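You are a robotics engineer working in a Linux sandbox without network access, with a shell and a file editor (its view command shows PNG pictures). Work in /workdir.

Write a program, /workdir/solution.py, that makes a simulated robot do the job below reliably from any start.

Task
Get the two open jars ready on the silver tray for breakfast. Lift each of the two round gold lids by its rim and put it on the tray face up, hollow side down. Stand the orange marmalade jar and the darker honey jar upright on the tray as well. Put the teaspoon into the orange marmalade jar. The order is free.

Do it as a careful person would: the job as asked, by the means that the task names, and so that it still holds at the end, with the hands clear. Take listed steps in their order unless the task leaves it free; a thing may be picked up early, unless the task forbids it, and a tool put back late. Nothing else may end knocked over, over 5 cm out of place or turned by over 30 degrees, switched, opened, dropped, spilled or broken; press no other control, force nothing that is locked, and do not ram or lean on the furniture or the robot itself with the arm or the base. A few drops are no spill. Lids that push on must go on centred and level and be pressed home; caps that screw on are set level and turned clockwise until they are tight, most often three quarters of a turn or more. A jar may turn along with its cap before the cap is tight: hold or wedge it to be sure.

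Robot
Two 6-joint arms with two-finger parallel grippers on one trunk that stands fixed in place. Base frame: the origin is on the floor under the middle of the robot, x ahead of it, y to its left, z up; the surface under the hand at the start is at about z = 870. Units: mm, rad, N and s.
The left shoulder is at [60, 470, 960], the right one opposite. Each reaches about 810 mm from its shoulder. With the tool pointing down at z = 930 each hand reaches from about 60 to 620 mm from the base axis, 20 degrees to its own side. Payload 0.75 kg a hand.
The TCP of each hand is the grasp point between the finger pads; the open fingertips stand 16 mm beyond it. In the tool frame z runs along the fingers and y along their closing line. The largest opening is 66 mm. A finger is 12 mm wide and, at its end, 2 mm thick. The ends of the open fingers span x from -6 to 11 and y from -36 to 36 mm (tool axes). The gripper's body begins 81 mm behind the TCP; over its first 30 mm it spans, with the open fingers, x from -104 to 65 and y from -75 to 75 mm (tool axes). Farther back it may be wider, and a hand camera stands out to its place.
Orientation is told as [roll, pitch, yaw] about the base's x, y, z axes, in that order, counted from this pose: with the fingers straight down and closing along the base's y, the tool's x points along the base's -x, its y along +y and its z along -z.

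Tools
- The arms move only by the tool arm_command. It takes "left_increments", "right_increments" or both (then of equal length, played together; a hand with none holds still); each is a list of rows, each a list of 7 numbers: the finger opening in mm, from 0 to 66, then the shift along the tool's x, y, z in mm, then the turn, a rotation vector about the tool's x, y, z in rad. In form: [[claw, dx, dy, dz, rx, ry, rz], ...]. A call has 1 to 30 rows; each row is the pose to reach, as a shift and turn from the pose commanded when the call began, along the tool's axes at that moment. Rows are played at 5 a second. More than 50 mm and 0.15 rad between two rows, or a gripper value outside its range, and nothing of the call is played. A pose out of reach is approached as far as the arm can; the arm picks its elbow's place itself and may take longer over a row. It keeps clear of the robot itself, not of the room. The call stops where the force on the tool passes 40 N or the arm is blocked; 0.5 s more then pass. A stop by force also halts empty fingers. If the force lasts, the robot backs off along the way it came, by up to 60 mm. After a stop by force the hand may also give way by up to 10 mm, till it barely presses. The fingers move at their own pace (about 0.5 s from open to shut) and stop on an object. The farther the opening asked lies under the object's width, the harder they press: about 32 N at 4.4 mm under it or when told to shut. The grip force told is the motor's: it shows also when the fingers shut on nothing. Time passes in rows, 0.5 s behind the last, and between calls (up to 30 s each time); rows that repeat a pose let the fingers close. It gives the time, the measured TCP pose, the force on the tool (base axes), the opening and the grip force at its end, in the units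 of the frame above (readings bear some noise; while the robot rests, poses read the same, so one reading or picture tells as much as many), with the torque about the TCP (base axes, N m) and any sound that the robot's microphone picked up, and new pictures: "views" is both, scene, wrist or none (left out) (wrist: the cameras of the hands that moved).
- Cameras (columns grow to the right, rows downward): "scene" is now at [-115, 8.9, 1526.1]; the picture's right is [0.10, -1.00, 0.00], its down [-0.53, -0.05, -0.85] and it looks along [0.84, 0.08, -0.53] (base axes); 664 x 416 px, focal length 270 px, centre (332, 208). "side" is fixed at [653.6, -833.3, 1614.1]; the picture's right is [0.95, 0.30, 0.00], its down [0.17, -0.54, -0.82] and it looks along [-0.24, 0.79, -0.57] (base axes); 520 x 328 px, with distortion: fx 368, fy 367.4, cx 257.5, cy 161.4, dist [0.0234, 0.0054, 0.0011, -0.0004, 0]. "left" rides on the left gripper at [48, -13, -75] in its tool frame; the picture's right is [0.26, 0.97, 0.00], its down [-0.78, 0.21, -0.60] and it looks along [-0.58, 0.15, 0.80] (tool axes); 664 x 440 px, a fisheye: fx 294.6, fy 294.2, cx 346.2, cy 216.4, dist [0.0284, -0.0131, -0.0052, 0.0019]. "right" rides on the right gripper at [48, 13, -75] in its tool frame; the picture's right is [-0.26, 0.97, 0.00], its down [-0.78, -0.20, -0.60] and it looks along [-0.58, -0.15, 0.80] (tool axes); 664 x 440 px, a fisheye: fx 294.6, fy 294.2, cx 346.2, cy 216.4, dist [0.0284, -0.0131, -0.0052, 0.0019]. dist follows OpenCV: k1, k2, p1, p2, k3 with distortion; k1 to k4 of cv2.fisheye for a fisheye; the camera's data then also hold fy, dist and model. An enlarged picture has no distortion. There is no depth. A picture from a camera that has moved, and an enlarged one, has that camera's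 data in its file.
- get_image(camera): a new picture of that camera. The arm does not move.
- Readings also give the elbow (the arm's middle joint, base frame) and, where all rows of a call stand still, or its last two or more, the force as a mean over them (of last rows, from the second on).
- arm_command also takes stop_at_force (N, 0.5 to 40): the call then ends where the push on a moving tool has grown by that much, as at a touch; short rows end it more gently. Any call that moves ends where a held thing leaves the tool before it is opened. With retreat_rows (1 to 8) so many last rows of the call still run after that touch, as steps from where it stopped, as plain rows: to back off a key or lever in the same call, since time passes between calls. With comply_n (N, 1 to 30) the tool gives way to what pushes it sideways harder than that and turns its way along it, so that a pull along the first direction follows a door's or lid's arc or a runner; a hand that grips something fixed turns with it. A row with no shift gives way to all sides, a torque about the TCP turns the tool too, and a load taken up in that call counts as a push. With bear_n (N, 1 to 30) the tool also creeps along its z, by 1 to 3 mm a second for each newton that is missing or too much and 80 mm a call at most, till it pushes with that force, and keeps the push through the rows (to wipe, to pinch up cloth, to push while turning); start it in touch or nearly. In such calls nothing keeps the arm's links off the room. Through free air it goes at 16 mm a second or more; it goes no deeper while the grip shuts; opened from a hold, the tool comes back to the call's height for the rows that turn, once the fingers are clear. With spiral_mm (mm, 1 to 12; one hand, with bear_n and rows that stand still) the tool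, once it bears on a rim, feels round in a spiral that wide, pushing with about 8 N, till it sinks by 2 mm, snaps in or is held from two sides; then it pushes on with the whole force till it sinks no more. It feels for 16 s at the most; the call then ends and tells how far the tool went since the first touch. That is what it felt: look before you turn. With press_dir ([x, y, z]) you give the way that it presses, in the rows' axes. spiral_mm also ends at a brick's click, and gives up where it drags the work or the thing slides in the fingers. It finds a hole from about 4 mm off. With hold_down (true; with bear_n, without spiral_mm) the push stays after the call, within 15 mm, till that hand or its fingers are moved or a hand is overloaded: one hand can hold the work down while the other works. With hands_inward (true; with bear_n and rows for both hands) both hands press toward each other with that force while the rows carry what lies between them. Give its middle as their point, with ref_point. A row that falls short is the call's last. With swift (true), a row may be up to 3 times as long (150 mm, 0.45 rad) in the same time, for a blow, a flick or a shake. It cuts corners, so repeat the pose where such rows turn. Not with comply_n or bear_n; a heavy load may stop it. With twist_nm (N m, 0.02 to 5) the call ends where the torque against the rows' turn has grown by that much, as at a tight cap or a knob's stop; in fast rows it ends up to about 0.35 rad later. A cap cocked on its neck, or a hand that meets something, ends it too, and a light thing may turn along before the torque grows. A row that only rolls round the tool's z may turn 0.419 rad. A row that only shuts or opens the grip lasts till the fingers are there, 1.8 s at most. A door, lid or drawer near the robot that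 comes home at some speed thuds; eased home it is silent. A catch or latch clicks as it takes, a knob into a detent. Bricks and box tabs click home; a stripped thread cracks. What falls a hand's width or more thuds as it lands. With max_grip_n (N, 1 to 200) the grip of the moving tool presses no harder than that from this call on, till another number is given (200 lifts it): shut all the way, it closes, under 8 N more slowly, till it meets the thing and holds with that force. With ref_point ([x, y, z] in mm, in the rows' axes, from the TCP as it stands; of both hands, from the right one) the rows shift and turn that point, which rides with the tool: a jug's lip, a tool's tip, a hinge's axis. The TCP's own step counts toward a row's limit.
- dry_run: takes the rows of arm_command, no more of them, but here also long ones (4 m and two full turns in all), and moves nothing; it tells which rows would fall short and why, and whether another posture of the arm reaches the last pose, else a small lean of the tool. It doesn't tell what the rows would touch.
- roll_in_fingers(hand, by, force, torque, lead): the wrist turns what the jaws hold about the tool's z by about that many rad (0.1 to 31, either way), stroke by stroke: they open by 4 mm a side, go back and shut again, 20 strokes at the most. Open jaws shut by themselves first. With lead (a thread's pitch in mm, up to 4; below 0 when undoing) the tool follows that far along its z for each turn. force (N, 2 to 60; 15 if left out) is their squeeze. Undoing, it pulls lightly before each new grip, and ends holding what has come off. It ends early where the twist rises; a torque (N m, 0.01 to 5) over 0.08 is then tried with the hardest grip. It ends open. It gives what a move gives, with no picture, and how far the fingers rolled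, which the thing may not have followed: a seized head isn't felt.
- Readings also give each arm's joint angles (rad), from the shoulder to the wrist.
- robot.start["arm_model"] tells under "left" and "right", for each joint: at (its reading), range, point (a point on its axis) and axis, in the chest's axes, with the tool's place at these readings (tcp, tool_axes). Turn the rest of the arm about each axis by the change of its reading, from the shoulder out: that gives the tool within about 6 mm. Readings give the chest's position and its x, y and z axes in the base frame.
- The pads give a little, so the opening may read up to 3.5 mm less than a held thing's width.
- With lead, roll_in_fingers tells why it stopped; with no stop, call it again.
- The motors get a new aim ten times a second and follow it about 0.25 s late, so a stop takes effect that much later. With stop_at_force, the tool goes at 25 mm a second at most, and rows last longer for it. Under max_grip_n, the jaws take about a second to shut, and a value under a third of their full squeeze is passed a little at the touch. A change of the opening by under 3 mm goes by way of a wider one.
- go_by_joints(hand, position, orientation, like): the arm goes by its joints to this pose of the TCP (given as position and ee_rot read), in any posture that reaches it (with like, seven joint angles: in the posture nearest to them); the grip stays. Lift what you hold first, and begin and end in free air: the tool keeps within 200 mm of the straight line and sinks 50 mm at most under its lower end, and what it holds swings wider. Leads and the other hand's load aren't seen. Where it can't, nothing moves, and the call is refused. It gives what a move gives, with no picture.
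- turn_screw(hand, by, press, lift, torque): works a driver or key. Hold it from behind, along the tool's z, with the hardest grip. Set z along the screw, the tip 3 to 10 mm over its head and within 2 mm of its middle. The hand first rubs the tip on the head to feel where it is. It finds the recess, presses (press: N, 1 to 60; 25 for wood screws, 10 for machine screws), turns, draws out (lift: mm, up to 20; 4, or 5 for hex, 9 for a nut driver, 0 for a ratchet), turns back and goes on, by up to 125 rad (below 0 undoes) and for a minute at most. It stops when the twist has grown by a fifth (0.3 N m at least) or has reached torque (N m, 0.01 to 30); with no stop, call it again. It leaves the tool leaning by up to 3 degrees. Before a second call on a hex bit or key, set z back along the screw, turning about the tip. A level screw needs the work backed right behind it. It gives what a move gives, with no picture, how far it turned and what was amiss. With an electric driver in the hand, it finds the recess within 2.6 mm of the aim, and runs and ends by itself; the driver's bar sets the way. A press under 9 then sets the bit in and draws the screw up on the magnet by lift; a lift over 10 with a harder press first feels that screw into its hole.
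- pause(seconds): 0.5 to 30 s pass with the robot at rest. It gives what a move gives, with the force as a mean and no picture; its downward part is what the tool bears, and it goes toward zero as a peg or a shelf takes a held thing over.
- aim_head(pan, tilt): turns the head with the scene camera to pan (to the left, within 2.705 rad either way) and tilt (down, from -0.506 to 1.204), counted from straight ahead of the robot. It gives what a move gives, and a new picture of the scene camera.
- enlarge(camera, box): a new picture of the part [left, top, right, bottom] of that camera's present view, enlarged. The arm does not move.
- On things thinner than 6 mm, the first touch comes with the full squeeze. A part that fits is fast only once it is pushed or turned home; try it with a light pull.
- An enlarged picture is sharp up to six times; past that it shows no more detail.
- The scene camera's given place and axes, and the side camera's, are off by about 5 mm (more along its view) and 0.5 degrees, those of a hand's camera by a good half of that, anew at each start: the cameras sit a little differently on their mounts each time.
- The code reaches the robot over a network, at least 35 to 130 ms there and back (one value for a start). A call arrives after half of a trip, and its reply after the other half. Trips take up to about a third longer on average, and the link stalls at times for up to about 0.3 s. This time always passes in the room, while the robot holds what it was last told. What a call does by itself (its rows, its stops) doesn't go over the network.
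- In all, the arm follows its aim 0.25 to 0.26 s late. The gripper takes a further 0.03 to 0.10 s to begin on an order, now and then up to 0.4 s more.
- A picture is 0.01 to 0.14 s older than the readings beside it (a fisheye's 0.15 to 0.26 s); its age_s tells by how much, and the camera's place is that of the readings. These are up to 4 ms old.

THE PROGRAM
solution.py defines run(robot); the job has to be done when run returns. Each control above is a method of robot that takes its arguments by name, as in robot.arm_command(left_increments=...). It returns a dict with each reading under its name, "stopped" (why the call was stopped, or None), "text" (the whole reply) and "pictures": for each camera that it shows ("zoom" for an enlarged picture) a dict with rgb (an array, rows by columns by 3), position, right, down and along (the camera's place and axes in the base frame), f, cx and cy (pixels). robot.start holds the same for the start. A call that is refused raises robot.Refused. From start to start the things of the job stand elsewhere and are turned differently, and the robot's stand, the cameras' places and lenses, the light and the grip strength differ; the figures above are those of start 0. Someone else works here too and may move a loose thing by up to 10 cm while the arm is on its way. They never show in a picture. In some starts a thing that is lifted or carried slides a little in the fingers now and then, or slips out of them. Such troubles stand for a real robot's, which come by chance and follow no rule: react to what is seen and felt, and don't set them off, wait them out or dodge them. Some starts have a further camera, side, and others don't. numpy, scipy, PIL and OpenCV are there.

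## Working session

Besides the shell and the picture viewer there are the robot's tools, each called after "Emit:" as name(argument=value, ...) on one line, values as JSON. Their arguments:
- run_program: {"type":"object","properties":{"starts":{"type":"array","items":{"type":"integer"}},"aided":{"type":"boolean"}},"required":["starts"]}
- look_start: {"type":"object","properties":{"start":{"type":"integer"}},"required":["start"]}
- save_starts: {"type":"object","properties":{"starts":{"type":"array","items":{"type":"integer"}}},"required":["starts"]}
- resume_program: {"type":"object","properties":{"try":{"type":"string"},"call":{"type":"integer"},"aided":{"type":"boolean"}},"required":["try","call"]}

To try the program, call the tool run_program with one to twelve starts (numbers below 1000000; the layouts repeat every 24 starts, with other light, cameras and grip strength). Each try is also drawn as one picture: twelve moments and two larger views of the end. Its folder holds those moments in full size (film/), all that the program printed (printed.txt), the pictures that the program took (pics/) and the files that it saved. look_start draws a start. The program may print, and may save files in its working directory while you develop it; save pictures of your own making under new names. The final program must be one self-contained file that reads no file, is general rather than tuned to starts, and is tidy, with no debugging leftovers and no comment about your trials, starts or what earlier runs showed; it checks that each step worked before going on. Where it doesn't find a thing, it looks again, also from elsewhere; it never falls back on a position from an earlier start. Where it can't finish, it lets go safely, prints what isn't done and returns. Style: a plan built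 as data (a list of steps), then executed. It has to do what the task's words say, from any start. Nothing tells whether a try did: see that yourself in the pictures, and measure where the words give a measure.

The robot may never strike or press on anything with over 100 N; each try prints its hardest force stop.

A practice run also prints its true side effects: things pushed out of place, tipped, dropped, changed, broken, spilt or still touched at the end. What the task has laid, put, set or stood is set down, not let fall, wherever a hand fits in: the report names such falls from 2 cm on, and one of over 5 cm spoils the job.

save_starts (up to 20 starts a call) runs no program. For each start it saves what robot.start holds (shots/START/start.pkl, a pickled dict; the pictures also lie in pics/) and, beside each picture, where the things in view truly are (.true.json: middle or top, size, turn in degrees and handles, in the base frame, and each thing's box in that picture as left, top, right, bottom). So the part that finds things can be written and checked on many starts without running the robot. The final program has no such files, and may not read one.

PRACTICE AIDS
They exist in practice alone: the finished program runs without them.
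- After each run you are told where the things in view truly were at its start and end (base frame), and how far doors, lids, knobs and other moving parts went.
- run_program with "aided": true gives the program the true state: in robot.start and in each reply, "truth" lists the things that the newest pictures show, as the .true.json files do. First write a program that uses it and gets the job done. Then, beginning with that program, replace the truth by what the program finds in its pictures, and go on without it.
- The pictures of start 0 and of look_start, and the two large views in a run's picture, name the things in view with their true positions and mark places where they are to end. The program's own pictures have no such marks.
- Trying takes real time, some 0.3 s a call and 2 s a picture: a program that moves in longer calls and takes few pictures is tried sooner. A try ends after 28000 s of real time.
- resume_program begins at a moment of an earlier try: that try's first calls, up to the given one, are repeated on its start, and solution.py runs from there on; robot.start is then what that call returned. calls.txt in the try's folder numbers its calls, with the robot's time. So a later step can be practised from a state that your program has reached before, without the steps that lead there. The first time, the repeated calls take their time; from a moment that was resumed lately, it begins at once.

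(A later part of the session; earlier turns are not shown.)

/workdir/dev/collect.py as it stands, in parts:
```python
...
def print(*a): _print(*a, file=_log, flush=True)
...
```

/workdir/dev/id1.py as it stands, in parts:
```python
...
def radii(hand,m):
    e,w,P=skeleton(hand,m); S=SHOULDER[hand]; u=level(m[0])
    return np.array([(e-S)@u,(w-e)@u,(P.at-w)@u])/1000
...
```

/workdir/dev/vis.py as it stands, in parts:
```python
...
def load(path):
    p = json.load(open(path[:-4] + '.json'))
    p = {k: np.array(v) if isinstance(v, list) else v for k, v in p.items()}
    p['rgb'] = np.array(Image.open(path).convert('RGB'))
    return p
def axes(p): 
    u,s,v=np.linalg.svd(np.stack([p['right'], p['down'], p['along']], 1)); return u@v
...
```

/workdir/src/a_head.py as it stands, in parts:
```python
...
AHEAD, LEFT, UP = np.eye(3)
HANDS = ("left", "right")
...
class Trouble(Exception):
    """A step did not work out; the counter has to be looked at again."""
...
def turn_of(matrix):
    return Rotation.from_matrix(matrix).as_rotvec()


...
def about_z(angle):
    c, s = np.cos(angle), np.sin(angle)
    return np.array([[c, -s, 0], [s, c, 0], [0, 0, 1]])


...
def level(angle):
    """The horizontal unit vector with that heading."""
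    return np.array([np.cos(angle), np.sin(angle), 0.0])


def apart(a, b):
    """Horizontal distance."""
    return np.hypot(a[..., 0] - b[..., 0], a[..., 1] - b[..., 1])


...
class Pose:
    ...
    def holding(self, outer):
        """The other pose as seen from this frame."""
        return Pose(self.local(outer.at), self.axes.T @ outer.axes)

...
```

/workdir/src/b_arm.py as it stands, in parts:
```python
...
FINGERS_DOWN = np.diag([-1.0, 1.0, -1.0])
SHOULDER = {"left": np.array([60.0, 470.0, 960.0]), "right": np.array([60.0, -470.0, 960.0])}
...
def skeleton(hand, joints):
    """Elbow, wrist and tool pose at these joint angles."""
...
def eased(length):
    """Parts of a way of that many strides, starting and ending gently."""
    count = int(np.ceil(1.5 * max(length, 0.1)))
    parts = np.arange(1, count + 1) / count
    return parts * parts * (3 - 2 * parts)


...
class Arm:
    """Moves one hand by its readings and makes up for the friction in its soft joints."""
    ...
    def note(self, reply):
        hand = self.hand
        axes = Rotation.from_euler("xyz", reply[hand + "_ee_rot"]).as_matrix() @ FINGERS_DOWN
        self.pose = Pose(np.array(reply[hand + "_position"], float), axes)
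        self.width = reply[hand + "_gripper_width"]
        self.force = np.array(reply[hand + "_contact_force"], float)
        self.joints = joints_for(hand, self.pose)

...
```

```bash
cd /workdir && cat > dev/id3.py <<'E'
exec(open('/workdir/dev/id1.py').read().split("if __name__")[0])
from scipy.optimize import least_squares
def jac(hand,m):
    P=skeleton(hand,m)[2]; J=np.zeros((6,6))
    for j in range(6):
        Q=skeleton(hand,m+1e-5*np.eye(6)[j])[2]; J[:3,j]=(Q.at-P.at)/1e-5; J[3:,j]=turn_of(Q.axes@P.axes.T)/1e-5
    return J
for run in sorted(glob.glob('/workdir/runs/010*')):
    D=pickle.load(open(run+'/id.pkl','rb'))
    for hand in HANDS:
        R=[];way=None
        for d in D:
            if d['hand']==hand and d['tag'] in('big','more'): R.append(d)
        Js=[jac(hand,d['m']) for d in R]; rad=np.array([radii(hand,d['m']) for d in R]); way=np.array([np.sign(d['q']-d['q0']) for d in R])
        lag=np.array([d['m']-d['q'] for d in R])
        def model(p):
            G2=rad@[1,.6,.2]; G3=rad@[0,1,.33]; G5=rad[:,2]; z=0*G2
            mid=np.c_[z,p[0]*G2,p[1]*G3,z,p[2]*G5,z]; half=np.c_[z+p[3],p[4]+p[5]*G2,p[6]+p[7]*G3,z,p[8]+p[9]*G5,z+p[10]]
            return (mid-way*half)/1000
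        def res(p):
            e=lag-model(p); r=np.array([J@x for J,x in zip(Js,e)])
            r=np.array([np.r_[x[:3]@about_z(d['m'][0]),x[3:]@about_z(d['m'][0])*1000] for x,d in zip(r,R)]); return r
        s=least_squares(lambda p:np.r_[(res(p)/[1,1,1,3,3,3]).ravel(),p[[7,9]]/20],np.zeros(11))
        print(run[-6:],hand,s.x.round(1),'res',res(s.x).std(0).round(2))
        # force
        F=np.array([d['F'] for d in R])
        for nm,Jw in (('tcp',[J[:3,:3] for J in Js]),):
            tau=np.array([J.T@f/1000 for J,f in zip(Jw,F)])
            for j in range(3):
                A=np.c_[model(s.x)[:,j],np.ones(len(R))]; c=np.linalg.lstsq(A,tau[:,j],rcond=None)[0]
                print('     ',nm,j,c.round(2),np.std(tau[:,j]-A@c).round(2),end='')
            print()
E
python dev/id3.py
```

```text
start0 left [67.7 23.  15.1  2.9  9.1 26.8 -0.1 18.2  4.3 -9.9  1.8] res [0.58 0.59 0.7  1.58 3.32 2.17]
      tcp 0 [114.62  -0.04] 0.31      tcp 1 [0.2  0.77] 1.57      tcp 2 [685.74  -4.49] 1.67
start0 right [68.3 20.9 17.4  2.8  4.3 40.   5.4  6.   3.4  0.1  1.8] res [0.57 0.54 0.77 1.97 2.58 2.39]
      tcp 0 [138.9   -0.03] 0.29      tcp 1 [-0.05 -0.08] 2.25      tcp 2 [634.84  -3.8 ] 1.67
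start1 left [ 68.2  21.6  19.2   3.2   6.2  31.4  -0.7  17.8   4.8 -10.6   0.8] res [0.6  0.52 0.49 1.86 2.77 1.79]
      tcp 0 [119.9    0.05] 0.25      tcp 1 [11.2   0.58] 1.63      tcp 2 [729.34  -4.42] 1.43
start1 right [69.6 18.2 27.3  3.3  8.  30.7  5.6  6.   4.  -4.9  1.3] res [0.6  0.51 0.7  1.88 2.75 1.94]
      tcp 0 [136.28   0.01] 0.38      tcp 1 [ 8.03 -0.27] 2.34      tcp 2 [605.1   -3.09] 1.72
start2 left [ 67.6  22.1  19.5   2.3   9.8  25.7   4.5   3.3   6.6 -20.3   1.6] res [0.44 0.63 0.67 2.06 2.68 1.85]
      tcp 0 [132.38  -0.04] 0.33      tcp 1 [5.61 0.64] 1.75      tcp 2 [752.31  -4.91] 1.26
start2 right [67.  21.5 11.9  2.3  7.3 32.9  3.  11.3  2.5  5.3  0.8] res [0.51 0.53 0.7  1.61 2.85 2.07]
      tcp 0 [125.18  -0.07] 0.36      tcp 1 [22.77 -0.24] 2.01      tcp 2 [583.88  -3.36] 1.67
```

```bash
cd /workdir && cat > dev/id4.py <<'E'
exec(open('/workdir/dev/id3.py').read().split("for run in")[0])
R=[d for run in sorted(glob.glob('/workdir/runs/010*')) for d in pickle.load(open(run+'/id.pkl','rb')) if d['tag'] in('big','more')]
rad=np.array([radii(d['hand'],d['m']) for d in R]); way=np.array([np.sign(d['q']-d['q0']) for d in R])
G2=rad@[1,.6,.2]; G3=rad@[0,1,.33]
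print('way combos',[(a,b,((way[:,1]==a)&(way[:,2]==b)).sum()) for a in(1,-1) for b in (1,-1)])
for back in (0,100,200):
    tau=[]
    for d in R:
        e,w,P=skeleton(d['hand'],d['m']); p=P.at-back*P.axes[:,2]; ax=about_z(d['m'][0])@LEFT; S=SHOULDER[d['hand']]
        tau.append([np.cross(p-S,d['F'])@UP/1000,np.cross(p-S,d['F'])@ax/1000,np.cross(p-e,d['F'])@ax/1000])
    tau=np.array(tau)
    for j,G in ((0,G2),(1,G2),(2,G3)):
        A=np.c_[way[:,j],way[:,j]*G,np.ones(len(R)),G]; c=np.linalg.lstsq(A,tau[:,j],rcond=None)[0]
        print(back,j,c.round(2),np.std(tau[:,j]-A@c).round(2))
for d,w in list(zip(R,way))[:60:2]:
    print(d['m'].round(2),w[[0,1,2,4]],(d['F']@about_z(d['m'][0])).round(),(d['T']@about_z(d['m'][0])).round(2))
E
python dev/id4.py; grep -n "" runs/009_start0/calls.txt | sed -n 52,58p | cut -c1-400
```

```text
way combos [(1, 1, np.int64(48)), (1, -1, np.int64(132)), (-1, 1, np.int64(141)), (-1, -1, np.int64(9))]
0 0 [-0.33 -0.09  0.11 -0.46] 0.33
0 1 [ 0.97 -3.89  0.06  1.66] 1.98
0 2 [-7.86 11.54  2.8  -7.16] 1.49
100 0 [-0.32 -0.02  0.1  -0.38] 0.29
100 1 [-0.27 -3.44  0.41  0.7 ] 1.1
100 2 [-3.18  1.35  2.77 -7.55] 1.06
200 0 [-0.3   0.05  0.08 -0.31] 0.25
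200 1 [-1.51 -3.    0.75 -0.25] 0.4
200 2 [ 1.5  -8.83  2.75 -7.95] 0.71
[-0.42  0.03  1.71  0.01  0.28 -0.06] [-1.  1.  1. -1.] [ 2. -0.  6.] [ 0.09  0.35 -0.02]
[-0.43  0.04  1.72  0.    0.27 -0.06] [-1.  1.  1. -1.] [2. 0. 7.] [-0.1   0.37  0.  ]
[-0.44  0.05  1.73  0.01  0.26 -0.08] [-1.  1.  1. -1.] [-0. -0.  4.] [ 0.04  0.14 -0.01]
[-0.01  0.17  1.28 -0.    1.09  0.03] [ 1.  1. -1.  1.] [-17.  -1.  -9.] [ 0.08 -0.29  0.03]
[-0.3  -0.16  1.37 -0.    1.57  0.1 ] [-1. -1.  1.  1.] [14.  0. 10.] [-0.13 -0.31 -0.02]
[-0.31 -0.16  1.38 -0.    1.58  0.1 ] [-1. -1.  1.  1.] [ 0. -0. -6.] [ 0.13 -0.31  0.05]
[-0.32 -0.18  1.39 -0.    1.59  0.11] [-1. -1.  1.  1.] [12. -0.  8.] [ 0.07 -0.33  0.09]
[-0.28 -0.08  1.54 -0.    1.68  0.03] [ 1. -1.  1. -1.] [15. -1.  8.] [ 0.13  0.36 -0.02]
[-0.32  0.3   1.43  0.    0.41 -0.06] [ 1. -1.  1. -1.] [21. -1.  3.] [ 0.08  0.36 -0.03]
[-0.31  0.29  1.43  0.01  0.41 -0.06] [ 1. -1.  1. -1.] [13. -1.  0.] [0.09 0.12 0.03]
[-0.3   0.28  1.45 -0.    0.39 -0.07] [ 1. -1.  1. -1.] [21. -0.  4.] [-0.08  0.34  0.  ]
[-0.21  0.44  1.03  0.01  0.95 -0.03] [ 1.  1. -1.  1.] [-23.  -1.  -9.] [-0.07 -0.24 -0.01]
[-0.68 -0.01  1.52  0.    1.53 -0.09] [-1. -1.  1.  1.] [15.  1.  6.] [-0.02 -0.34  0.01]
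[-0.68 -0.01  1.53  0.    1.53 -0.09] [-1. -1.  1.  1.] [16.  1.  4.] [-0.01 -0.25 -0.03]
[-0.7  -0.03  1.54 -0.    1.55 -0.11] [-1. -1.  1.  1.] [14.  1.  4.] [-0.09 -0.3  -0.07]
[-0.54  0.1   1.53  0.    0.37  0.06] [-1. -1.  1. -1.] [16.  1.  4.] [-0.07  0.26  0.  ]
[-0.55  0.01  1.38  0.    1.08 -0.08] [-1.  1. -1. -1.] [-12.   2.  -6.] [-0.02  0.36 -0.01]
[-0.55  0.02  1.37 -0.    1.08 -0.08] [-1.  1. -1. -1.] [-14.   0.  -9.] [-0.09  0.01 -0.07]
[-0.57  0.03  1.36 -0.    1.05 -0.1 ] [-1.  1. -1. -1.] [-9.  2. -3.] [-0.1   0.33 -0.04]
[-0.36 -0.1   1.53  0.    1.55  0.06] [ 1. -1.  1.  1.] [16. -1.  6.] [ 0.09 -0.27  0.04]
[-0.27  0.26  1.17  0.    1.65  0.06] [ 1.  1. -1.  1.] [-15.  -1.  -8.] [-0.02 -0.32 -0.01]
[-0.27  0.26  1.17 -0.    1.65  0.06] [ 1.  1. -1.  1.] [-17.  -1.  -9.] [-0.05 -0.29 -0.03]
[-0.25  0.28  1.15 -0.    1.67  0.07] [ 1.  1. -1.  1.] [-18.  -1. -10.] [ 0.03 -0.34  0.03]
[-0.38  0.07  1.46  0.    1.26  0.05] [ 1. -1. -1.  1.] [ 6. -1. -4.] [ 0.08 -0.28  0.05]
[-0.54  0.42  0.82  0.    1.65 -0.01] [-1.  1. -1.  1.] [-9. -0. -2.] [-0.11 -0.21 -0.01]
[-0.54  0.43  0.81 -0.    1.67 -0.  ] [-1.  1. -1.  1.] [-13.   1.  -5.] [0.   0.04 0.03]
[-0.56  0.44  0.8  -0.    1.68  0.01] [-1.  1. -1.  1.] [-13.   0.  -7.] [-0.12 -0.19 -0.03]
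[ 0.5  -0.17  1.55  0.    1.59  0.  ] [ 1. -1.  1.  1.] [14. -1.  8.] [-0.01 -0.17 -0.01]
[ 0.51  0.03  1.88 -0.   -0.08 -0.04] [ 1.  1.  1. -1.] [ 4. -2.  7.] [-0.06  0.46  0.01]
[ 0.52  0.03  1.89 -0.   -0.09 -0.05] [ 1.  1.  1. -1.] [ 2. -0.  7.] [-0.07  0.43  0.  ]
52:52 84.0 s arm_command
53:53 85.0 s arm_command
54:54 91.4 s arm_command
55:55 92.5 s arm_command
56:56 93.6 s arm_command
```

View /workdir/runs/009_start0/film.png

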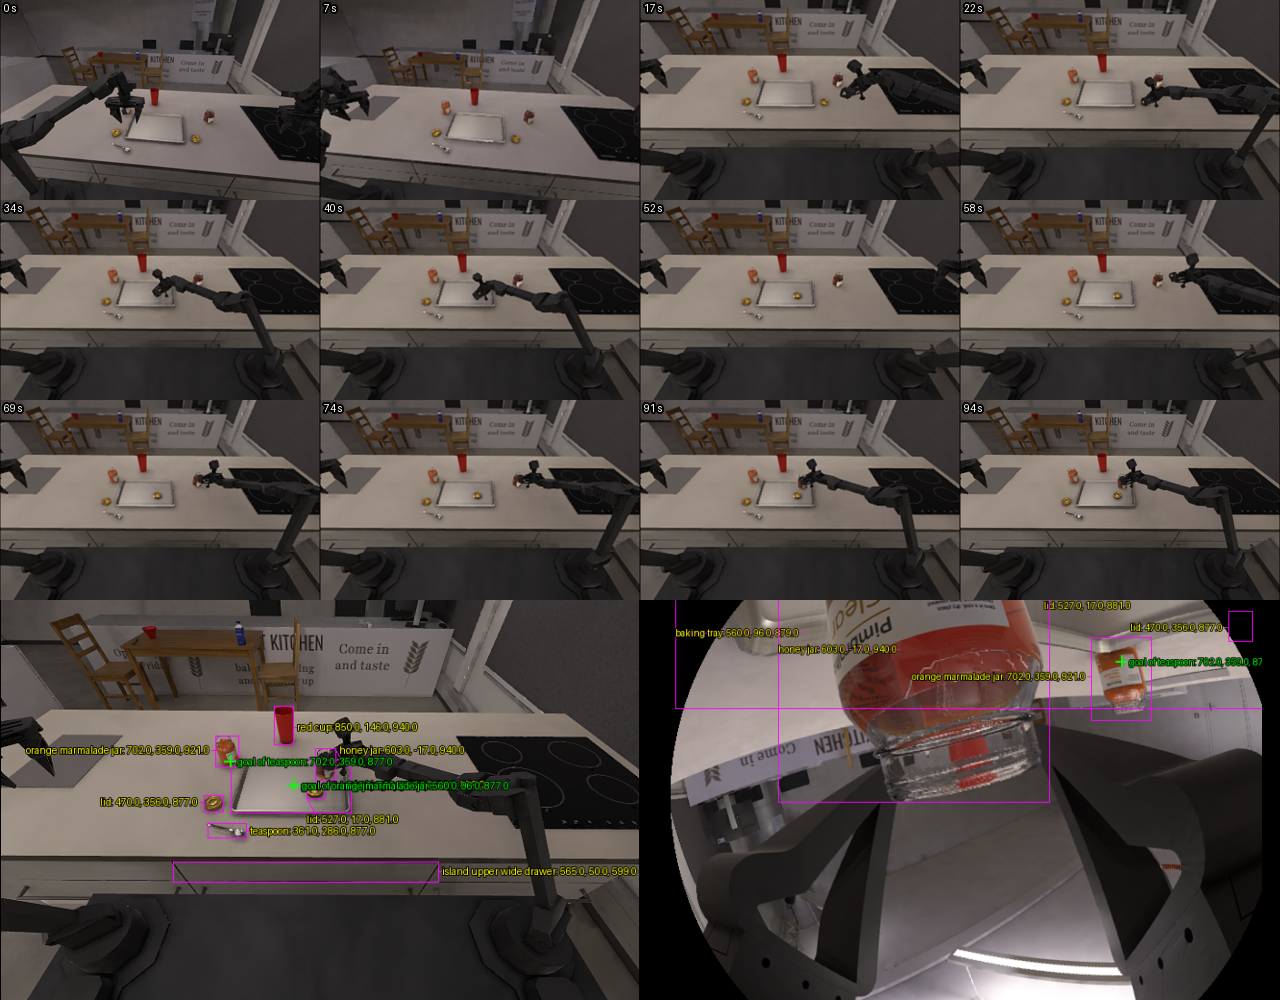

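```bash
cd /workdir && cat > solution.py <<'E'
import numpy as np
from scipy.spatial.transform import Rotation
def run(robot):
    r=robot.start
    def show(r): print(r['t'],r['right_position'],r['right_contact_force'],r['right_torque'],r['right_joint angles'],r['right_gripper_width'],r['stopped'],[ (t['centre'],t['tilt']) for t in r.get('truth',[]) if 'honey' in t['name']])
    show(r)
    R=Rotation.from_euler('xyz',r['right_ee_rot']).as_matrix()@np.diag([-1,1,-1])
    for k in range(9):
        d=R.T@[0,0,8.]
        r=robot.arm_command(right_increments=[[0,*d,0,0,0]]*2, views='scene' if k%4==0 else 'none'); show(r)
E
```

```text
(no output)
```

Emit:
resume_program(try="009_start0", call=54, aided=true)

```text
start 0: the program ran to its end; ended at 100 s after 9 calls; force stops 0; side effects: honey is still touched; picture: runs/011_start0/film.png
truly, at the start (base frame, mm): lid middle [470.0, 356.0, 877.0], turned -180.0 degrees; baking tray middle [560.0, 96.0, 879.0], turned -90.0 degrees; lid middle [470.0, -164.0, 877.0], turned -180.0 degrees; honey jar middle [660.0, -283.0, 918.0], turned -17.0 degrees; orange marmalade jar middle [702.0, 359.0, 921.0], turned 30.0 degrees; teaspoon middle [361.0, 286.0, 877.0], turned -111.0 degrees; hob power key middle [399.0, -775.0, 874.0], slid to -0.0 (shut 0.0, open 2.0)
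truly, at the end (base frame, mm): lid middle [470.0, 356.0, 877.0], turned -180.0 degrees; baking tray middle [560.0, 96.0, 879.0], turned -90.0 degrees; lid middle [527.0, 17.0, 881.0], turned -171.0 degrees; honey jar middle [606.0, -16.0, 976.0], turned 1.0 degrees; orange marmalade jar middle [702.0, 359.0, 921.0], turned 30.0 degrees; teaspoon middle [361.0, 286.0, 877.0], turned -111.0 degrees; red cup middle [850.0, 146.0, 940.0], turned -180.0 degrees; island upper wide drawer middle [565.0, 50.0, 599.0], slid to 0.0 (shut 0.0, open 430.0)
truly, parts that move: hob power key slides from 0 (shut) to 2 (open) mm: -0 at the start, -0 to -0 on the way, -0 at the end; hob minus key slides from 0 (shut) to 2 (open) mm: -0 at the start, -0 to -0 on the way, -0 at the end; hob plus key slides from 0 (shut) to 2 (open) mm: -0 at the start, -0 to -0 on the way, -0 at the end; hob one zone key slides from 0 (shut) to 2 (open) mm: -0 at the start, -0 to -0 on the way, -0 at the end; island upper wide drawer slides from 0 (shut) to 430 (open) mm: 0 at the start, 0 to 0 on the way, 0 at the end
91.4 [600.7, -29.2, 986.5] [-19.8, -16.4, -4.0] [-0.34, 0.33, -0.02] [0.686, 0.66, 0.0, 1.199, -0.04, 0.173, 0.026] 53.0 None [([603.0, -18.0, 940.0], 1)]
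92.3 [601.0, -28.2, 988.4] [-17.2, -14.7, -9.7] [0.25, -0.31, 0.02] [0.688, 0.661, 0.0, 1.19, -0.042, 0.183, 0.028] 53.0 None [([603.0, -17.0, 941.0], 1)]
93.3 [600.9, -28.1, 990.3] [-13.1, -12.5, -10.0] [0.2, -0.29, 0.01] [0.688, 0.661, 0.0, 1.176, -0.037, 0.204, 0.024] 53.0 None [([603.0, -17.0, 943.0], 1)]
94.2 [600.9, -27.5, 993.4] [-11.4, -9.6, -11.1] [0.23, -0.33, 0.02] [0.688, 0.661, 0.0, 1.162, -0.038, 0.225, 0.026] 53.0 None [([603.0, -17.0, 946.0], 1)]
95.2 [601.6, -26.9, 997.9] [-10.4, -7.3, -12.6] [0.21, -0.32, 0.02] [0.688, 0.661, 0.0, 1.145, -0.028, 0.25, 0.014] 53.0 None [([604.0, -17.0, 951.0], 1)]
96.2 [601.7, -26.7, 1001.2] [-6.8, -4.8, -13.0] [0.2, -0.33, -0.01] [0.688, 0.66, 0.0, 1.129, -0.026, 0.271, 0.014] 53.0 None [([604.0, -17.0, 954.0], 2)]
97.1 [602.0, -26.7, 1004.3] [-4.2, -3.2, -15.1] [0.2, -0.29, 0.03] [0.688, 0.66, 0.0, 1.115, -0.023, 0.291, 0.01] 53.0 None [([604.0, -17.0, 957.0], 2)]
98.1 [602.7, -25.9, 1010.0] [-3.4, -2.6, -15.1] [0.19, -0.31, -0.01] [0.688, 0.66, 0.0, 1.094, -0.021, 0.318, 0.009] 53.0 None [([604.0, -16.0, 963.0], 2)]
99.0 [603.0, -25.2, 1016.4] [-2.5, -1.6, -15.5] [0.23, -0.33, 0.02] [0.688, 0.66, 0.0, 1.073, -0.017, 0.342, 0.003] 53.0 None [([605.0, -16.0, 969.0], 2)]
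100.0 [604.2, -24.7, 1023.9] [-0.5, -1.7, -15.1] [0.3, -0.28, 0.01] [0.688, 0.658, 0.0, 1.049, -0.019, 0.367, 0.005] 53.0 None [([606.0, -16.0, 976.0], 2)]
```

```bash
cd /workdir && cat src/a_head.py src/b_arm.py > solution.py && cat >> solution.py <<'E'
def run(robot):
    r=robot.start
    def show(r,q): 
        m=np.array(r['right_joint angles']); F=np.array(r['right_contact_force']); e,w,P=skeleton('right',np.array([m[0],m[1],m[3],0,m[5],0])); ax=about_z(m[0])@LEFT
        print(r['t'],(q[[1,2,4]]*1000).round(),m[[1,3,5]],'lag',((m[[1,3,5]]-q[[1,2,4]])*1000).round(),(F@about_z(m[0])).round(),'tau',(np.cross(w-SHOULDER['right'],-F)@ax/1000).round(1),(np.cross(w-e,-F)@ax/1000).round(1),r['right_torque'],r['stopped'])
    q=np.array([688,641,1183,1,161,-7])/1000; show(r,q)
    for d in [(-.015,0)]*9+[(.015,0)]*8+[(0,-.01)]*3+[(-.03,0)]*4+[(0,.01)]*4:
        q1=q+[0,d[0],d[1],0,-d[0]-d[1],0]; s=skeleton('right',q)[2].holding(skeleton('right',q1)[2]); q=q1
        r=robot.arm_command(right_increments=[[0,*s.at,*turn_of(s.axes)]]*2); show(r,q)
        if r['stopped']: break
E
```

```text
(no output)
```

Emit:
resume_program(try="009_start0", call=54, aided=true)

```text
start 0: the program ran to its end; ended at 98 s after 7 calls; force stops 1, the hardest at 40 N; side effects: honey is still touched; picture: runs/012_start0/film.png
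truly, at the start (base frame, mm): lid middle [470.0, 356.0, 877.0], turned -180.0 degrees; baking tray middle [560.0, 96.0, 879.0], turned -90.0 degrees; lid middle [470.0, -164.0, 877.0], turned -180.0 degrees; honey jar middle [660.0, -283.0, 918.0], turned -17.0 degrees; orange marmalade jar middle [702.0, 359.0, 921.0], turned 30.0 degrees; teaspoon middle [361.0, 286.0, 877.0], turned -111.0 degrees; hob power key middle [399.0, -775.0, 874.0], slid to -0.0 (shut 0.0, open 2.0)
truly, at the end (base frame, mm): lid middle [470.0, 356.0, 877.0], turned -180.0 degrees; baking tray middle [560.0, 96.0, 879.0], turned -90.0 degrees; lid middle [527.0, 17.0, 881.0], turned -171.0 degrees; honey jar middle [593.0, -26.0, 925.0], turned -4.0 degrees; orange marmalade jar middle [702.0, 359.0, 921.0], turned 30.0 degrees; teaspoon middle [361.0, 286.0, 877.0], turned -111.0 degrees; red cup middle [850.0, 146.0, 940.0], turned -180.0 degrees; island upper wide drawer middle [565.0, 50.0, 599.0], slid to 0.0 (shut 0.0, open 430.0)
truly, parts that move: hob power key slides from 0 (shut) to 2 (open) mm: -0 at the start, -0 to -0 on the way, -0 at the end; island upper wide drawer slides from 0 (shut) to 430 (open) mm: 0 at the start, 0 to 0 on the way, 0 at the end
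91.4 [ 641. 1183.  161.] [0.66  1.199 0.173] lag [19. 16. 12.] [-26.  -0.  -4.] tau 0.9 -3.3 [-0.35, 0.36, -0.03] None
92.3 [ 626. 1183.  176.] [0.66  1.197 0.176] lag [34. 14.  0.] [-10.  -1.  -8.] tau -2.8 -3.0 [0.23, -0.3, -0.02] None
93.3 [ 611. 1183.  191.] [0.66  1.197 0.192] lag [49. 14.  1.] [ -7.  -0. -11.] tau -4.7 -3.7 [0.25, -0.35, 0.04] None
94.2 [ 596. 1183.  206.] [0.66  1.196 0.204] lag [64. 13. -2.] [  7.   1. -13.] tau -7.7 -3.2 [0.23, -0.32, 0.04] None
95.2 [ 581. 1183.  221.] [0.66  1.196 0.223] lag [79. 13.  2.] [  8.   1. -16.] tau -9.0 -3.9 [0.22, -0.32, 0.03] None
96.2 [ 566. 1183.  236.] [0.658 1.194 0.239] lag [92. 11.  3.] [ 11.   0. -19.] tau -11.3 -4.7 [0.2, -0.31, 0.01] None
97.1 [ 551. 1183.  251.] [0.658 1.194 0.255] lag [107.  11.   4.] [ 21.   0. -21.] tau -13.3 -4.3 [0.21, -0.35, 0.02] None
98.3 [ 536. 1183.  266.] [0.658 1.194 0.269] lag [122.  11.   3.] [-3. -0. -2.] tau -0.7 -0.8 [0.32, -0.24, 0.02] stopped in row 2 (right hand): the force on the tool passed its limit at 40 N (the readings are from after the stop); the commanded pose is now the measured one
```

```bash
cd /workdir && cat src/a_head.py src/b_arm.py > solution.py && cat >> solution.py <<'E'
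def run(robot):
    r=robot.start; hand='right' if r['right_gripper_width']<60 else 'left'; sg=1 if hand=='right' else -1
    arm=Arm(robot,hand)
    def radii(m):
        e,w,P=skeleton(hand,m); S=SHOULDER[hand]; u=level(m[0]); return np.array([(e-S)@u,(w-e)@u,(P.at-w)@u])/1000
    def show(tag,r,q): 
        m=arm.joints; F=np.array(r[hand+'_contact_force']); rad=radii(m)
        G2=rad@[1,.6,.2]; G3=rad@[0,1,.33]
        print(tag,m[[1,2,4]].round(3),'G2 %.3f r %.3f'%(G2,rad.sum()),'lag',((m-q)[[0,1,2,4]]*1000).round(),'minus mid',((m-q)[[1,2,4]]*1000-[68*G2,21*G3,18*rad[2]]).round(),'half',np.round([7.5+31*G2,3+10*G3]),(F@about_z(m[0])).round(),r[hand+'_gripper_width'],r['stopped'] and 'STOP')
    q=arm.joints.copy(); q[3]=0; total=q[1]+q[2]+q[4]; q[2]-=.22; q[1]-=.05; q[4]=total-q[1]-q[2]; P=skeleton(hand,q)[2]
    r=robot.go_by_joints(hand=hand,position=P.at.tolist(),orientation=Rotation.from_matrix(P.axes@FINGERS_DOWN).as_euler('xyz').tolist()); arm.note(r); show('sync',r,q)
    def go(tag,d2,d3):
        nonlocal q
        q1=q+[0,d2,d3,0,-d2-d3,0]; P=skeleton(hand,q)[2]; st=[P.holding(skeleton(hand,q+p*(q1-q))[2]) for p in list(eased(6))+[1]]; q=q1
        r=robot.arm_command(**{hand+'_increments':[[0,*s.at,*turn_of(s.axes)] for s in st]}); arm.note(r); show(tag,r,q)
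        if r['stopped']: raise Trouble()
    try:
        go('in ',-.2,.2)
        for k in range(7):
            go('out',.15,-.11); go('up ',-.08,0.03*(k%2)-.02)
    except Trouble: pass
E
```

```text
(no output)
```

Emit:
resume_program(try="009_start0", call=53, aided=true)

```text
start 0: the program ran to its end; ended at 124 s after 16 calls; force stops 0; side effects: honey is still touched; picture: runs/013_start0/film.png
truly, at the start (base frame, mm): lid middle [470.0, 356.0, 877.0], turned -180.0 degrees; baking tray middle [560.0, 96.0, 879.0], turned -90.0 degrees; lid middle [470.0, -164.0, 877.0], turned -180.0 degrees; honey jar middle [660.0, -283.0, 918.0], turned -17.0 degrees; orange marmalade jar middle [702.0, 359.0, 921.0], turned 30.0 degrees; teaspoon middle [361.0, 286.0, 877.0], turned -111.0 degrees; hob power key middle [399.0, -775.0, 874.0], slid to -0.0 (shut 0.0, open 2.0)
truly, at the end (base frame, mm): lid middle [470.0, 356.0, 877.0], turned -180.0 degrees; baking tray middle [560.0, 96.0, 879.0], turned -90.0 degrees; lid middle [527.0, 17.0, 881.0], turned -171.0 degrees; honey jar middle [748.0, -262.0, 996.0], turned -23.0 degrees; orange marmalade jar middle [702.0, 359.0, 921.0], turned 30.0 degrees; teaspoon middle [361.0, 286.0, 877.0], turned -111.0 degrees; red cup middle [850.0, 146.0, 940.0], turned -180.0 degrees
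truly, parts that move: hob power key slides from 0 (shut) to 2 (open) mm: -0 at the start, -0 to -0 on the way, -0 at the end; hob minus key slides from 0 (shut) to 2 (open) mm: -0 at the start, -0 to -0 on the way, -0 at the end; hob plus key slides from 0 (shut) to 2 (open) mm: -0 at the start, -0 to -0 on the way, -0 at the end; hob one zone key slides from 0 (shut) to 2 (open) mm: -0 at the start, -0 to -0 on the way, -0 at the end; island upper wide drawer slides from 0 (shut) to 430 (open) mm: 0 at the start, 0 to 0 on the way, 0 at the end
sync [0.396 1.432 0.255] G2 0.380 r 0.636 lag [-1. 51. 22.  6.] minus mid [25. 15.  3.] half [19.  6.] [ -7.  -1. -14.] 53.0 None
in  [0.203 1.613 0.26 ] G2 0.329 r 0.585 lag [-2. 59.  3. 11.] minus mid [36. -4.  8.] half [18.  6.] [23. -1. -5.] 53.0 None
out [0.309 1.522 0.228] G2 0.358 r 0.615 lag [ 0. 15. 23. 18.] minus mid [-10.  16.  15.] half [19.  6.] [-20.  -0.  -7.] 53.0 None
up  [0.276 1.501 0.319] G2 0.350 r 0.606 lag [-0. 62. 21. 10.] minus mid [38. 14.  7.] half [18.  7.] [  0.  -1. -16.] 53.0 None
out [0.381 1.392 0.288] G2 0.379 r 0.638 lag [ 2. 17. 23. 19.] minus mid [-9. 15. 15.] half [19.  7.] [-21.   0.  -8.] 53.0 None
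up  [0.348 1.39  0.349] G2 0.371 r 0.628 lag [ 1. 64. 11.  9.] minus mid [39.  3.  6.] half [19.  7.] [16.  0. -8.] 53.0 None
out [0.454 1.289 0.318] G2 0.398 r 0.658 lag [ 2. 20. 19. 19.] minus mid [-7. 12. 16.] half [20.  7.] [-21.   1.  -7.] 53.0 None
up  [0.423 1.268 0.41 ] G2 0.391 r 0.648 lag [ 0. 69. 19. 11.] minus mid [42. 11.  8.] half [20.  7.] [  0.  -0. -16.] 53.0 None
out [0.524 1.161 0.378] G2 0.416 r 0.676 lag [ 1. 19. 22. 18.] minus mid [-9. 14. 15.] half [20.  7.] [-25.  -1.  -9.] 53.0 None
up  [0.496 1.157 0.44 ] G2 0.410 r 0.668 lag [ 1. 71.  7. 10.] minus mid [43. -0.  7.] half [20.  7.] [18. -0. -8.] 53.0 None
out [0.593 1.065 0.405] G2 0.432 r 0.693 lag [ 2. 19. 25. 16.] minus mid [-11.  18.  13.] half [21.  7.] [-27.  -0.  -8.] 53.0 None
up  [0.592 1.04  0.496] G2 0.431 r 0.686 lag [ 1. 97. 21.  6.] minus mid [68. 13.  3.] half [21.  7.] [ 15.   0. -17.] 53.0 None
out [0.664 0.933 0.467] G2 0.447 r 0.708 lag [ 2. 20. 23. 18.] minus mid [-11.  16.  15.] half [21.  7.] [-30.   1. -10.] 53.0 None
up  [0.664 0.927 0.531] G2 0.446 r 0.702 lag [  1. 100.   8.  11.] minus mid [69.  0.  8.] half [21.  7.] [ 29.  -0. -11.] 53.0 None
out [0.738 0.829 0.498] G2 0.461 r 0.722 lag [ 1. 23. 19. 18.] minus mid [-8. 12. 15.] half [22.  7.] [-33.   1. -10.] 53.0 None
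up  [0.737 0.807 0.59 ] G2 0.460 r 0.715 lag [  0. 103.  18.  10.] minus mid [71. 10.  7.] half [22.  7.] [ 18.  -0. -17.] 53.0 None
```

Emit:
resume_program(try="008_start0", call=168, aided=true)

```text
start 0: the program ran to its end; ended at 258 s after 16 calls; force stops 0; side effects: jam is still touched; jam does not stay where it was left; picture: runs/014_start0/film.png
truly, at the start (base frame, mm): lid middle [470.0, 356.0, 877.0], turned -180.0 degrees; baking tray middle [560.0, 96.0, 879.0], turned -90.0 degrees; lid middle [470.0, -164.0, 877.0], turned -180.0 degrees; honey jar middle [660.0, -283.0, 918.0], turned -17.0 degrees; orange marmalade jar middle [702.0, 359.0, 921.0], turned 30.0 degrees; teaspoon middle [361.0, 286.0, 877.0], turned -111.0 degrees; hob power key middle [399.0, -775.0, 874.0], slid to -0.0 (shut 0.0, open 2.0)
truly, at the end (base frame, mm): lid middle [534.0, 165.0, 881.0], turned 163.0 degrees; baking tray middle [560.0, 95.0, 879.0], turned -90.0 degrees; lid middle [526.0, 14.0, 881.0], turned -171.0 degrees; honey jar middle [579.0, -44.0, 922.0], turned 4.0 degrees; orange marmalade jar middle [730.0, 351.0, 1001.0], turned 20.0 degrees; teaspoon middle [361.0, 286.0, 877.0], turned -111.0 degrees; red cup middle [850.0, 146.0, 940.0], turned -180.0 degrees; hob power key middle [399.0, -775.0, 874.0], slid to -0.0 (shut 0.0, open 2.0); hob minus key middle [399.0, -815.0, 874.0], slid to -0.0 (shut 0.0, open 2.0); hob plus key middle [399.0, -855.0, 874.0], slid to -0.0 (shut 0.0, open 2.0); hob one zone key middle [399.0, -915.0, 874.0], slid to -0.0 (shut 0.0, open 2.0)
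truly, parts that move: hob power key slides from 0 (shut) to 2 (open) mm: -0 at the start, -0 to -0 on the way, -0 at the end; hob minus key slides from 0 (shut) to 2 (open) mm: -0 at the start, -0 to -0 on the way, -0 at the end; hob plus key slides from 0 (shut) to 2 (open) mm: -0 at the start, -0 to -0 on the way, -0 at the end; hob one zone key slides from 0 (shut) to 2 (open) mm: -0 at the start, -0 to -0 on the way, -0 at the end; island upper wide drawer slides from 0 (shut) to 430 (open) mm: 0 at the start, 0 to 0 on the way, 0 at the end
sync [0.579 0.923 0.956] G2 0.419 r 0.640 lag [ 1. 56. 29. -7.] minus mid [27. 22. -9.] half [20.  6.] [ -5.   1. -13.] 53.0 None
in  [0.39  1.099 0.964] G2 0.374 r 0.596 lag [-1. 67.  5.  1.] minus mid [41. -2. -1.] half [19.  6.] [27.  0.  0.] 53.0 None
out [0.491 1.006 0.93 ] G2 0.400 r 0.625 lag [-1. 17. 22.  8.] minus mid [-10.  15.   5.] half [20.  6.] [-22.  -0. -10.] 53.0 None
up  [0.457 0.987 1.025] G2 0.390 r 0.608 lag [-1. 64. 23.  3.] minus mid [37. 16.  0.] half [20.  6.] [  1.  -0. -14.] 53.0 None
out [0.562 0.876 0.993] G2 0.415 r 0.638 lag [-1. 18. 22. 10.] minus mid [-10.  15.   8.] half [20.  6.] [-26.  -1. -13.] 53.0 None
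up  [0.531 0.879 1.058] G2 0.406 r 0.625 lag [-1. 68. 15.  6.] minus mid [40.  8.  3.] half [20.  6.] [13.  0. -8.] 53.0 None
out [0.631 0.777 1.023] G2 0.429 r 0.652 lag [-1. 17. 23. 10.] minus mid [-12.  16.   8.] half [21.  6.] [-29.   1. -13.] 53.0 None
up  [0.606 0.75  1.12 ] G2 0.421 r 0.637 lag [-1. 72. 16.  7.] minus mid [44.  9.  5.] half [21.  6.] [  4.  -1. -14.] 53.0 None
out [0.704 0.642 1.085] G2 0.442 r 0.663 lag [-1. 21. 18. 12.] minus mid [-9. 11. 10.] half [21.  6.] [-32.   1. -14.] 53.0 None
up  [0.702 0.646 1.149] G2 0.439 r 0.652 lag [-2. 98. 12.  7.] minus mid [68.  5.  5.] half [21.  6.] [32. -1. -7.] 53.0 None
out [0.771 0.549 1.112] G2 0.452 r 0.673 lag [-1. 17. 25.  9.] minus mid [-14.  18.   7.] half [22.  6.] [-31.   1. -12.] 53.0 None
up  [0.771 0.533 1.2  ] G2 0.450 r 0.661 lag [-1. 97. 29. -3.] minus mid [67. 22. -5.] half [21.  6.] [ 29.  -1. -10.] 53.0 None
out [0.84  0.419 1.17 ] G2 0.461 r 0.680 lag [-0. 16. 25.  7.] minus mid [-15.  18.   5.] half [22.  6.] [-22.  -0.  -9.] 53.0 None
up  [0.833 0.426 1.234] G2 0.458 r 0.669 lag [-1. 90. 22.  1.] minus mid [58. 15. -1.] half [22.  6.] [ 23.   0. -10.] 53.0 None
out [0.909 0.315 1.197] G2 0.469 r 0.688 lag [-0. 15. 21.  5.] minus mid [-17.  15.   3.] half [22.  6.] [-3.  1. -2.] 53.0 None
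up  [0.912 0.278 1.305] G2 0.465 r 0.673 lag [-0. 99.  4. 12.] minus mid [67. -3. 10.] half [22.  6.] [ 11.  -0. -14.] 53.0 None
```

```bash
cd /workdir && cat dev/lay.py dev/ev6.py && python - <<'E'
exec(open('/workdir/dev/common.py').read())
import json
for s in range(24):
    T=json.load(open(glob.glob(f'/workdir/shots/{s}/pics/*scene.true.json')[0]))
    T=T if isinstance(T,list) else T.get('things',T)
    o='%2d'%s
    for t in T:
        c=np.array(t['centre'])
        if t['name'] in('honey jar','orange marmalade jar','lid','teaspoon','red cup') and c[0]<1000:
            o+=' | %s %4d %4d r%3d/%3d'%(t['name'][:3],c[0],c[1],apart(c,SHOULDER['left']),apart(c,SHOULDER['right']))
        if t['name']=='baking tray': tr=' || tray %d %d yaw %d'%(c[0],c[1],t['yaw'])
    print(o+tr)
E
```

```text
import json,glob
def layout(s):
    T={}
    for f in sorted(glob.glob(f'/workdir/shots/{s}/pics/*.true.json')):
        for t in json.load(open(f))['things']:
            if 'size' not in t: continue
            n=t['name']
            if n=='lid': n='lid%d'%(t['size'][0]>60.5)
            T[n]=t
    return T
exec(open('dev/common.py').read()); exec(open('dev/lay.py').read())
def scene_of(s):
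    T={**layout(s+24),**layout(s)} if s<16 else layout(s)
    P=lambda t:upright([*t['centre'][:2],TABLE],np.radians(t['yaw']))
    sc={TRAY:P(T['baking tray']),SPOON:P(T['teaspoon']),MARMALADE_JAR:P(T['orange marmalade jar']),'honey jar':P(T['honey jar']),'first lid':P(T['lid1']),'second lid':P(T['lid0'])}
    sc['cup']=upright([850,sc[TRAY].at[1]+55,TABLE]); return sc
def picture(sc,plan):
    im=np.full((300,480,3),255,np.uint8); px=lambda p:(int(240-p[1]/3),int(310-p[0]/3))
    cv2.polylines(im,[np.array([px(sc[TRAY].place([a*195,b*135,0])) for a,b in((1,1),(1,-1),(-1,-1),(-1,1))])],True,(0,0,0))
    col={MARMALADE_JAR:(255,128,0),'honey jar':(120,0,0),'cup':(255,0,0)}
    for n in KINDS:
        if n in sc: cv2.circle(im,px(sc[n].at),int(KINDS[n].shape.radius/3),col.get(n,(190,170,0)),1)
    cv2.line(im,px(sc[SPOON].place([-70,0,0])),px(sc[SPOON].place([70,0,0])),(0,0,0)); cv2.circle(im,px(sc[SPOON].place([45,0,0])),5,(0,0,0))
    for k,st in enumerate(plan):
        p=st.spot if st.spot is not None else sc[SPOON].at
        if st.spot is not None: cv2.circle(im,px(p),int(KINDS[st.name].shape.radius/3),col.get(st.name,(190,170,0)),-1)
        cv2.putText(im,'%d%s%d%s'%(k,st.hand[0].upper(),round(np.degrees(st.pitch)),'*' if st.skew else ''),(px(p)[0]-18,px(p)[1]-12),0,.45,(0,0,255),1)
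    return im[20:240,20:460]
if __name__=='__main__':
  ims=[]
  for s in range(24):
    sc=scene_of(s); t0=time.time(); plan=make_plan(sc,(*TO_MOVE,SPOON)); now=dict(sc); cs=[]
    for st in plan:
        cs.append(min((c for c,w in ways_to_do(st.name,now) if w.hand==st.hand and w.pitch==st.pitch and (st.spot is None or apart(w.spot,st.spot)<1)),default=-1))
        if st.spot is not None: now[st.name]=upright(st.spot)
    print(s,'%.1fs'%(time.time()-t0),len(plan),np.array(cs)); im=picture(sc,plan).copy(); cv2.putText(im,str(s),(5,20),0,.6,(0,0,0),2); ims.append(im)
  sheet(ims,4)
 0 | lid  470  356 r425/922 | lid  470 -164 r755/511 | hon  660 -283 r962/628 | ora  702  359 r651/1048 | tea  361  286 r352/813 || tray 560 96 yaw -90
 1 | lid  470  274 r454/849 | lid  470 -246 r825/467 | hon  619 -357 r998/570 | ora  709  302 r670/1008 | tea  325   20 r522/557 || tray 560 14 yaw -90
 2 | lid  470  164 r511/755 | lid  470 -356 r922/425 | hon  666 -478 r1125/606 | ora  724  230 r706/964 | tea  316   86 r461/612 || tray 596 -141 yaw -3
 3 | lid  470  -39 r653/594 | lid  470 -559 r1107/419 | hon  740 -561 r1235/686 | ora  627   76 r690/787 | tea  310 -279 r789/314 || tray 560 -299 yaw -90
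 4 | lid  470  200 r490/785 | lid  470 -320 r890/436 | hon  639 -460 r1095/579 | ora  579  256 r561/892 | tea  340   93 r469/628 || tray 560 -60 yaw -90
 5 | lid  470  205 r488/789 | lid  470 -315 r885/438 | hon  584 -445 r1054/524 | ora  624  350 r576/995 | tea  327  -49 r583/498 || tray 560 -55 yaw -90
 6 | lid  470  142 r525/736 | lid  470 -378 r941/420 | hon  557 -466 r1059/497 | ora  615  244 r599/904 | tea  340   38 r514/580 || tray 584 -129 yaw 91
 7 | lid  470  212 r484/795 | lid  470 -308 r879/440 | hon  746 -283 r1018/711 | ora  734  234 r714/974 | tea  318  116 r438/640 || tray 560 -48 yaw -90
 8 | lid  470  453 r410/1009 | lid  470  -67 r675/574 | hon  562 -149 r796/595 | ora  734  457 r674/1146 | tea  366  151 r442/692 || tray 560 193 yaw -90
 9 | lid  470  240 r470/819 | lid  470 -280 r854/451 | hon  637 -335 r990/592 | ora  560  316 r523/931 | tea  359  206 r398/739 || tray 560 -20 yaw -90
10 | lid  470  355 r425/921 | lid  470 -165 r755/511 | hon  653 -224 r912/642 | ora  638  389 r583/1035 | tea  321  130 r428/654 || tray 571 110 yaw -87
11 | lid  470  175 r505/764 | lid  470 -345 r912/428 | hon  699 -341 r1032/651 | ora  697  243 r676/956 | tea  348   69 r493/611 || tray 560 -85 yaw -90
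12 | lid  470 -118 r716/540 | lid  470 -638 r1181/443 | hon  704 -616 r1262/660 | ora  695 -158 r893/707 | tea  286 -182 r690/366 || tray 594 -372 yaw -1
13 | lid  520  392 r466/977 | lid  520 -128 r754/573 | hon  630 -176 r861/641 | ora  631  509 r572/1133 | tea  389  226 r409/769 || tray 610 132 yaw -90
14 | lid  470  342 r429/909 | lid  470 -178 r766/503 | hon  656 -287 r963/623 | ora  688  419 r630/1088 | tea  324  110 r446/637 || tray 560 82 yaw -90
15 | lid  470  477 r410/1031 | lid  470  -43 r656/591 | hon  601 -125 r804/641 | ora  689  482 r629/1141 | tea  339  337 r309/853 || tray 560 217 yaw -90
16 | lid  520  405 r464/988 | lid  520 -115 r744/581 | hon  719 -130 r891/741 | ora  727  416 r669/1109 | tea  397  328 r365/866 || tray 610 145 yaw -90
17 | lid  470  158 r515/749 | lid  470 -362 r927/423 | hon  650 -368 r1024/598 | ora  645  266 r619/940 | tea  332  -14 r555/530 || tray 569 -108 yaw 88
18 | lid  470  405 r415/966 | lid  470 -115 r714/542 | hon  585 -166 r824/606 | ora  568  417 r510/1022 | tea  328  232 r358/751 || tray 560 145 yaw -90
19 | lid  470  390 r417/952 | lid  470 -130 r726/532 | hon  547 -251 r870/533 | ora  572  347 r526/964 | tea  344   84 r479/622 || tray 591 104 yaw 0
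20 | lid  470  402 r415/963 | lid  470 -118 r716/540 | hon  555 -164 r804/581 | ora  661  397 r605/1054 | tea  345  365 r303/882 || tray 543 131 yaw 3
21 | lid  505  310 r472/898 | lid  505 -210 r812/515 | hon  746 -308 r1037/704 | ora  596  424 r537/1042 | tea  405   68 r529/639 || tray 595 50 yaw -90
22 | lid  470  361 r424/926 | lid  470 -159 r750/514 | hon  695 -215 r934/684 | ora  714  420 r655/1104 | tea  357   38 r524/588 || tray 560 101 yaw -90
23 | lid  470  149 r520/742 | lid  470 -371 r935/421 | hon  667 -487 r1133/607 | ora  706  170 r712/909 | tea  338  113 r452/645 || tray 586 -125 yaw 3
```

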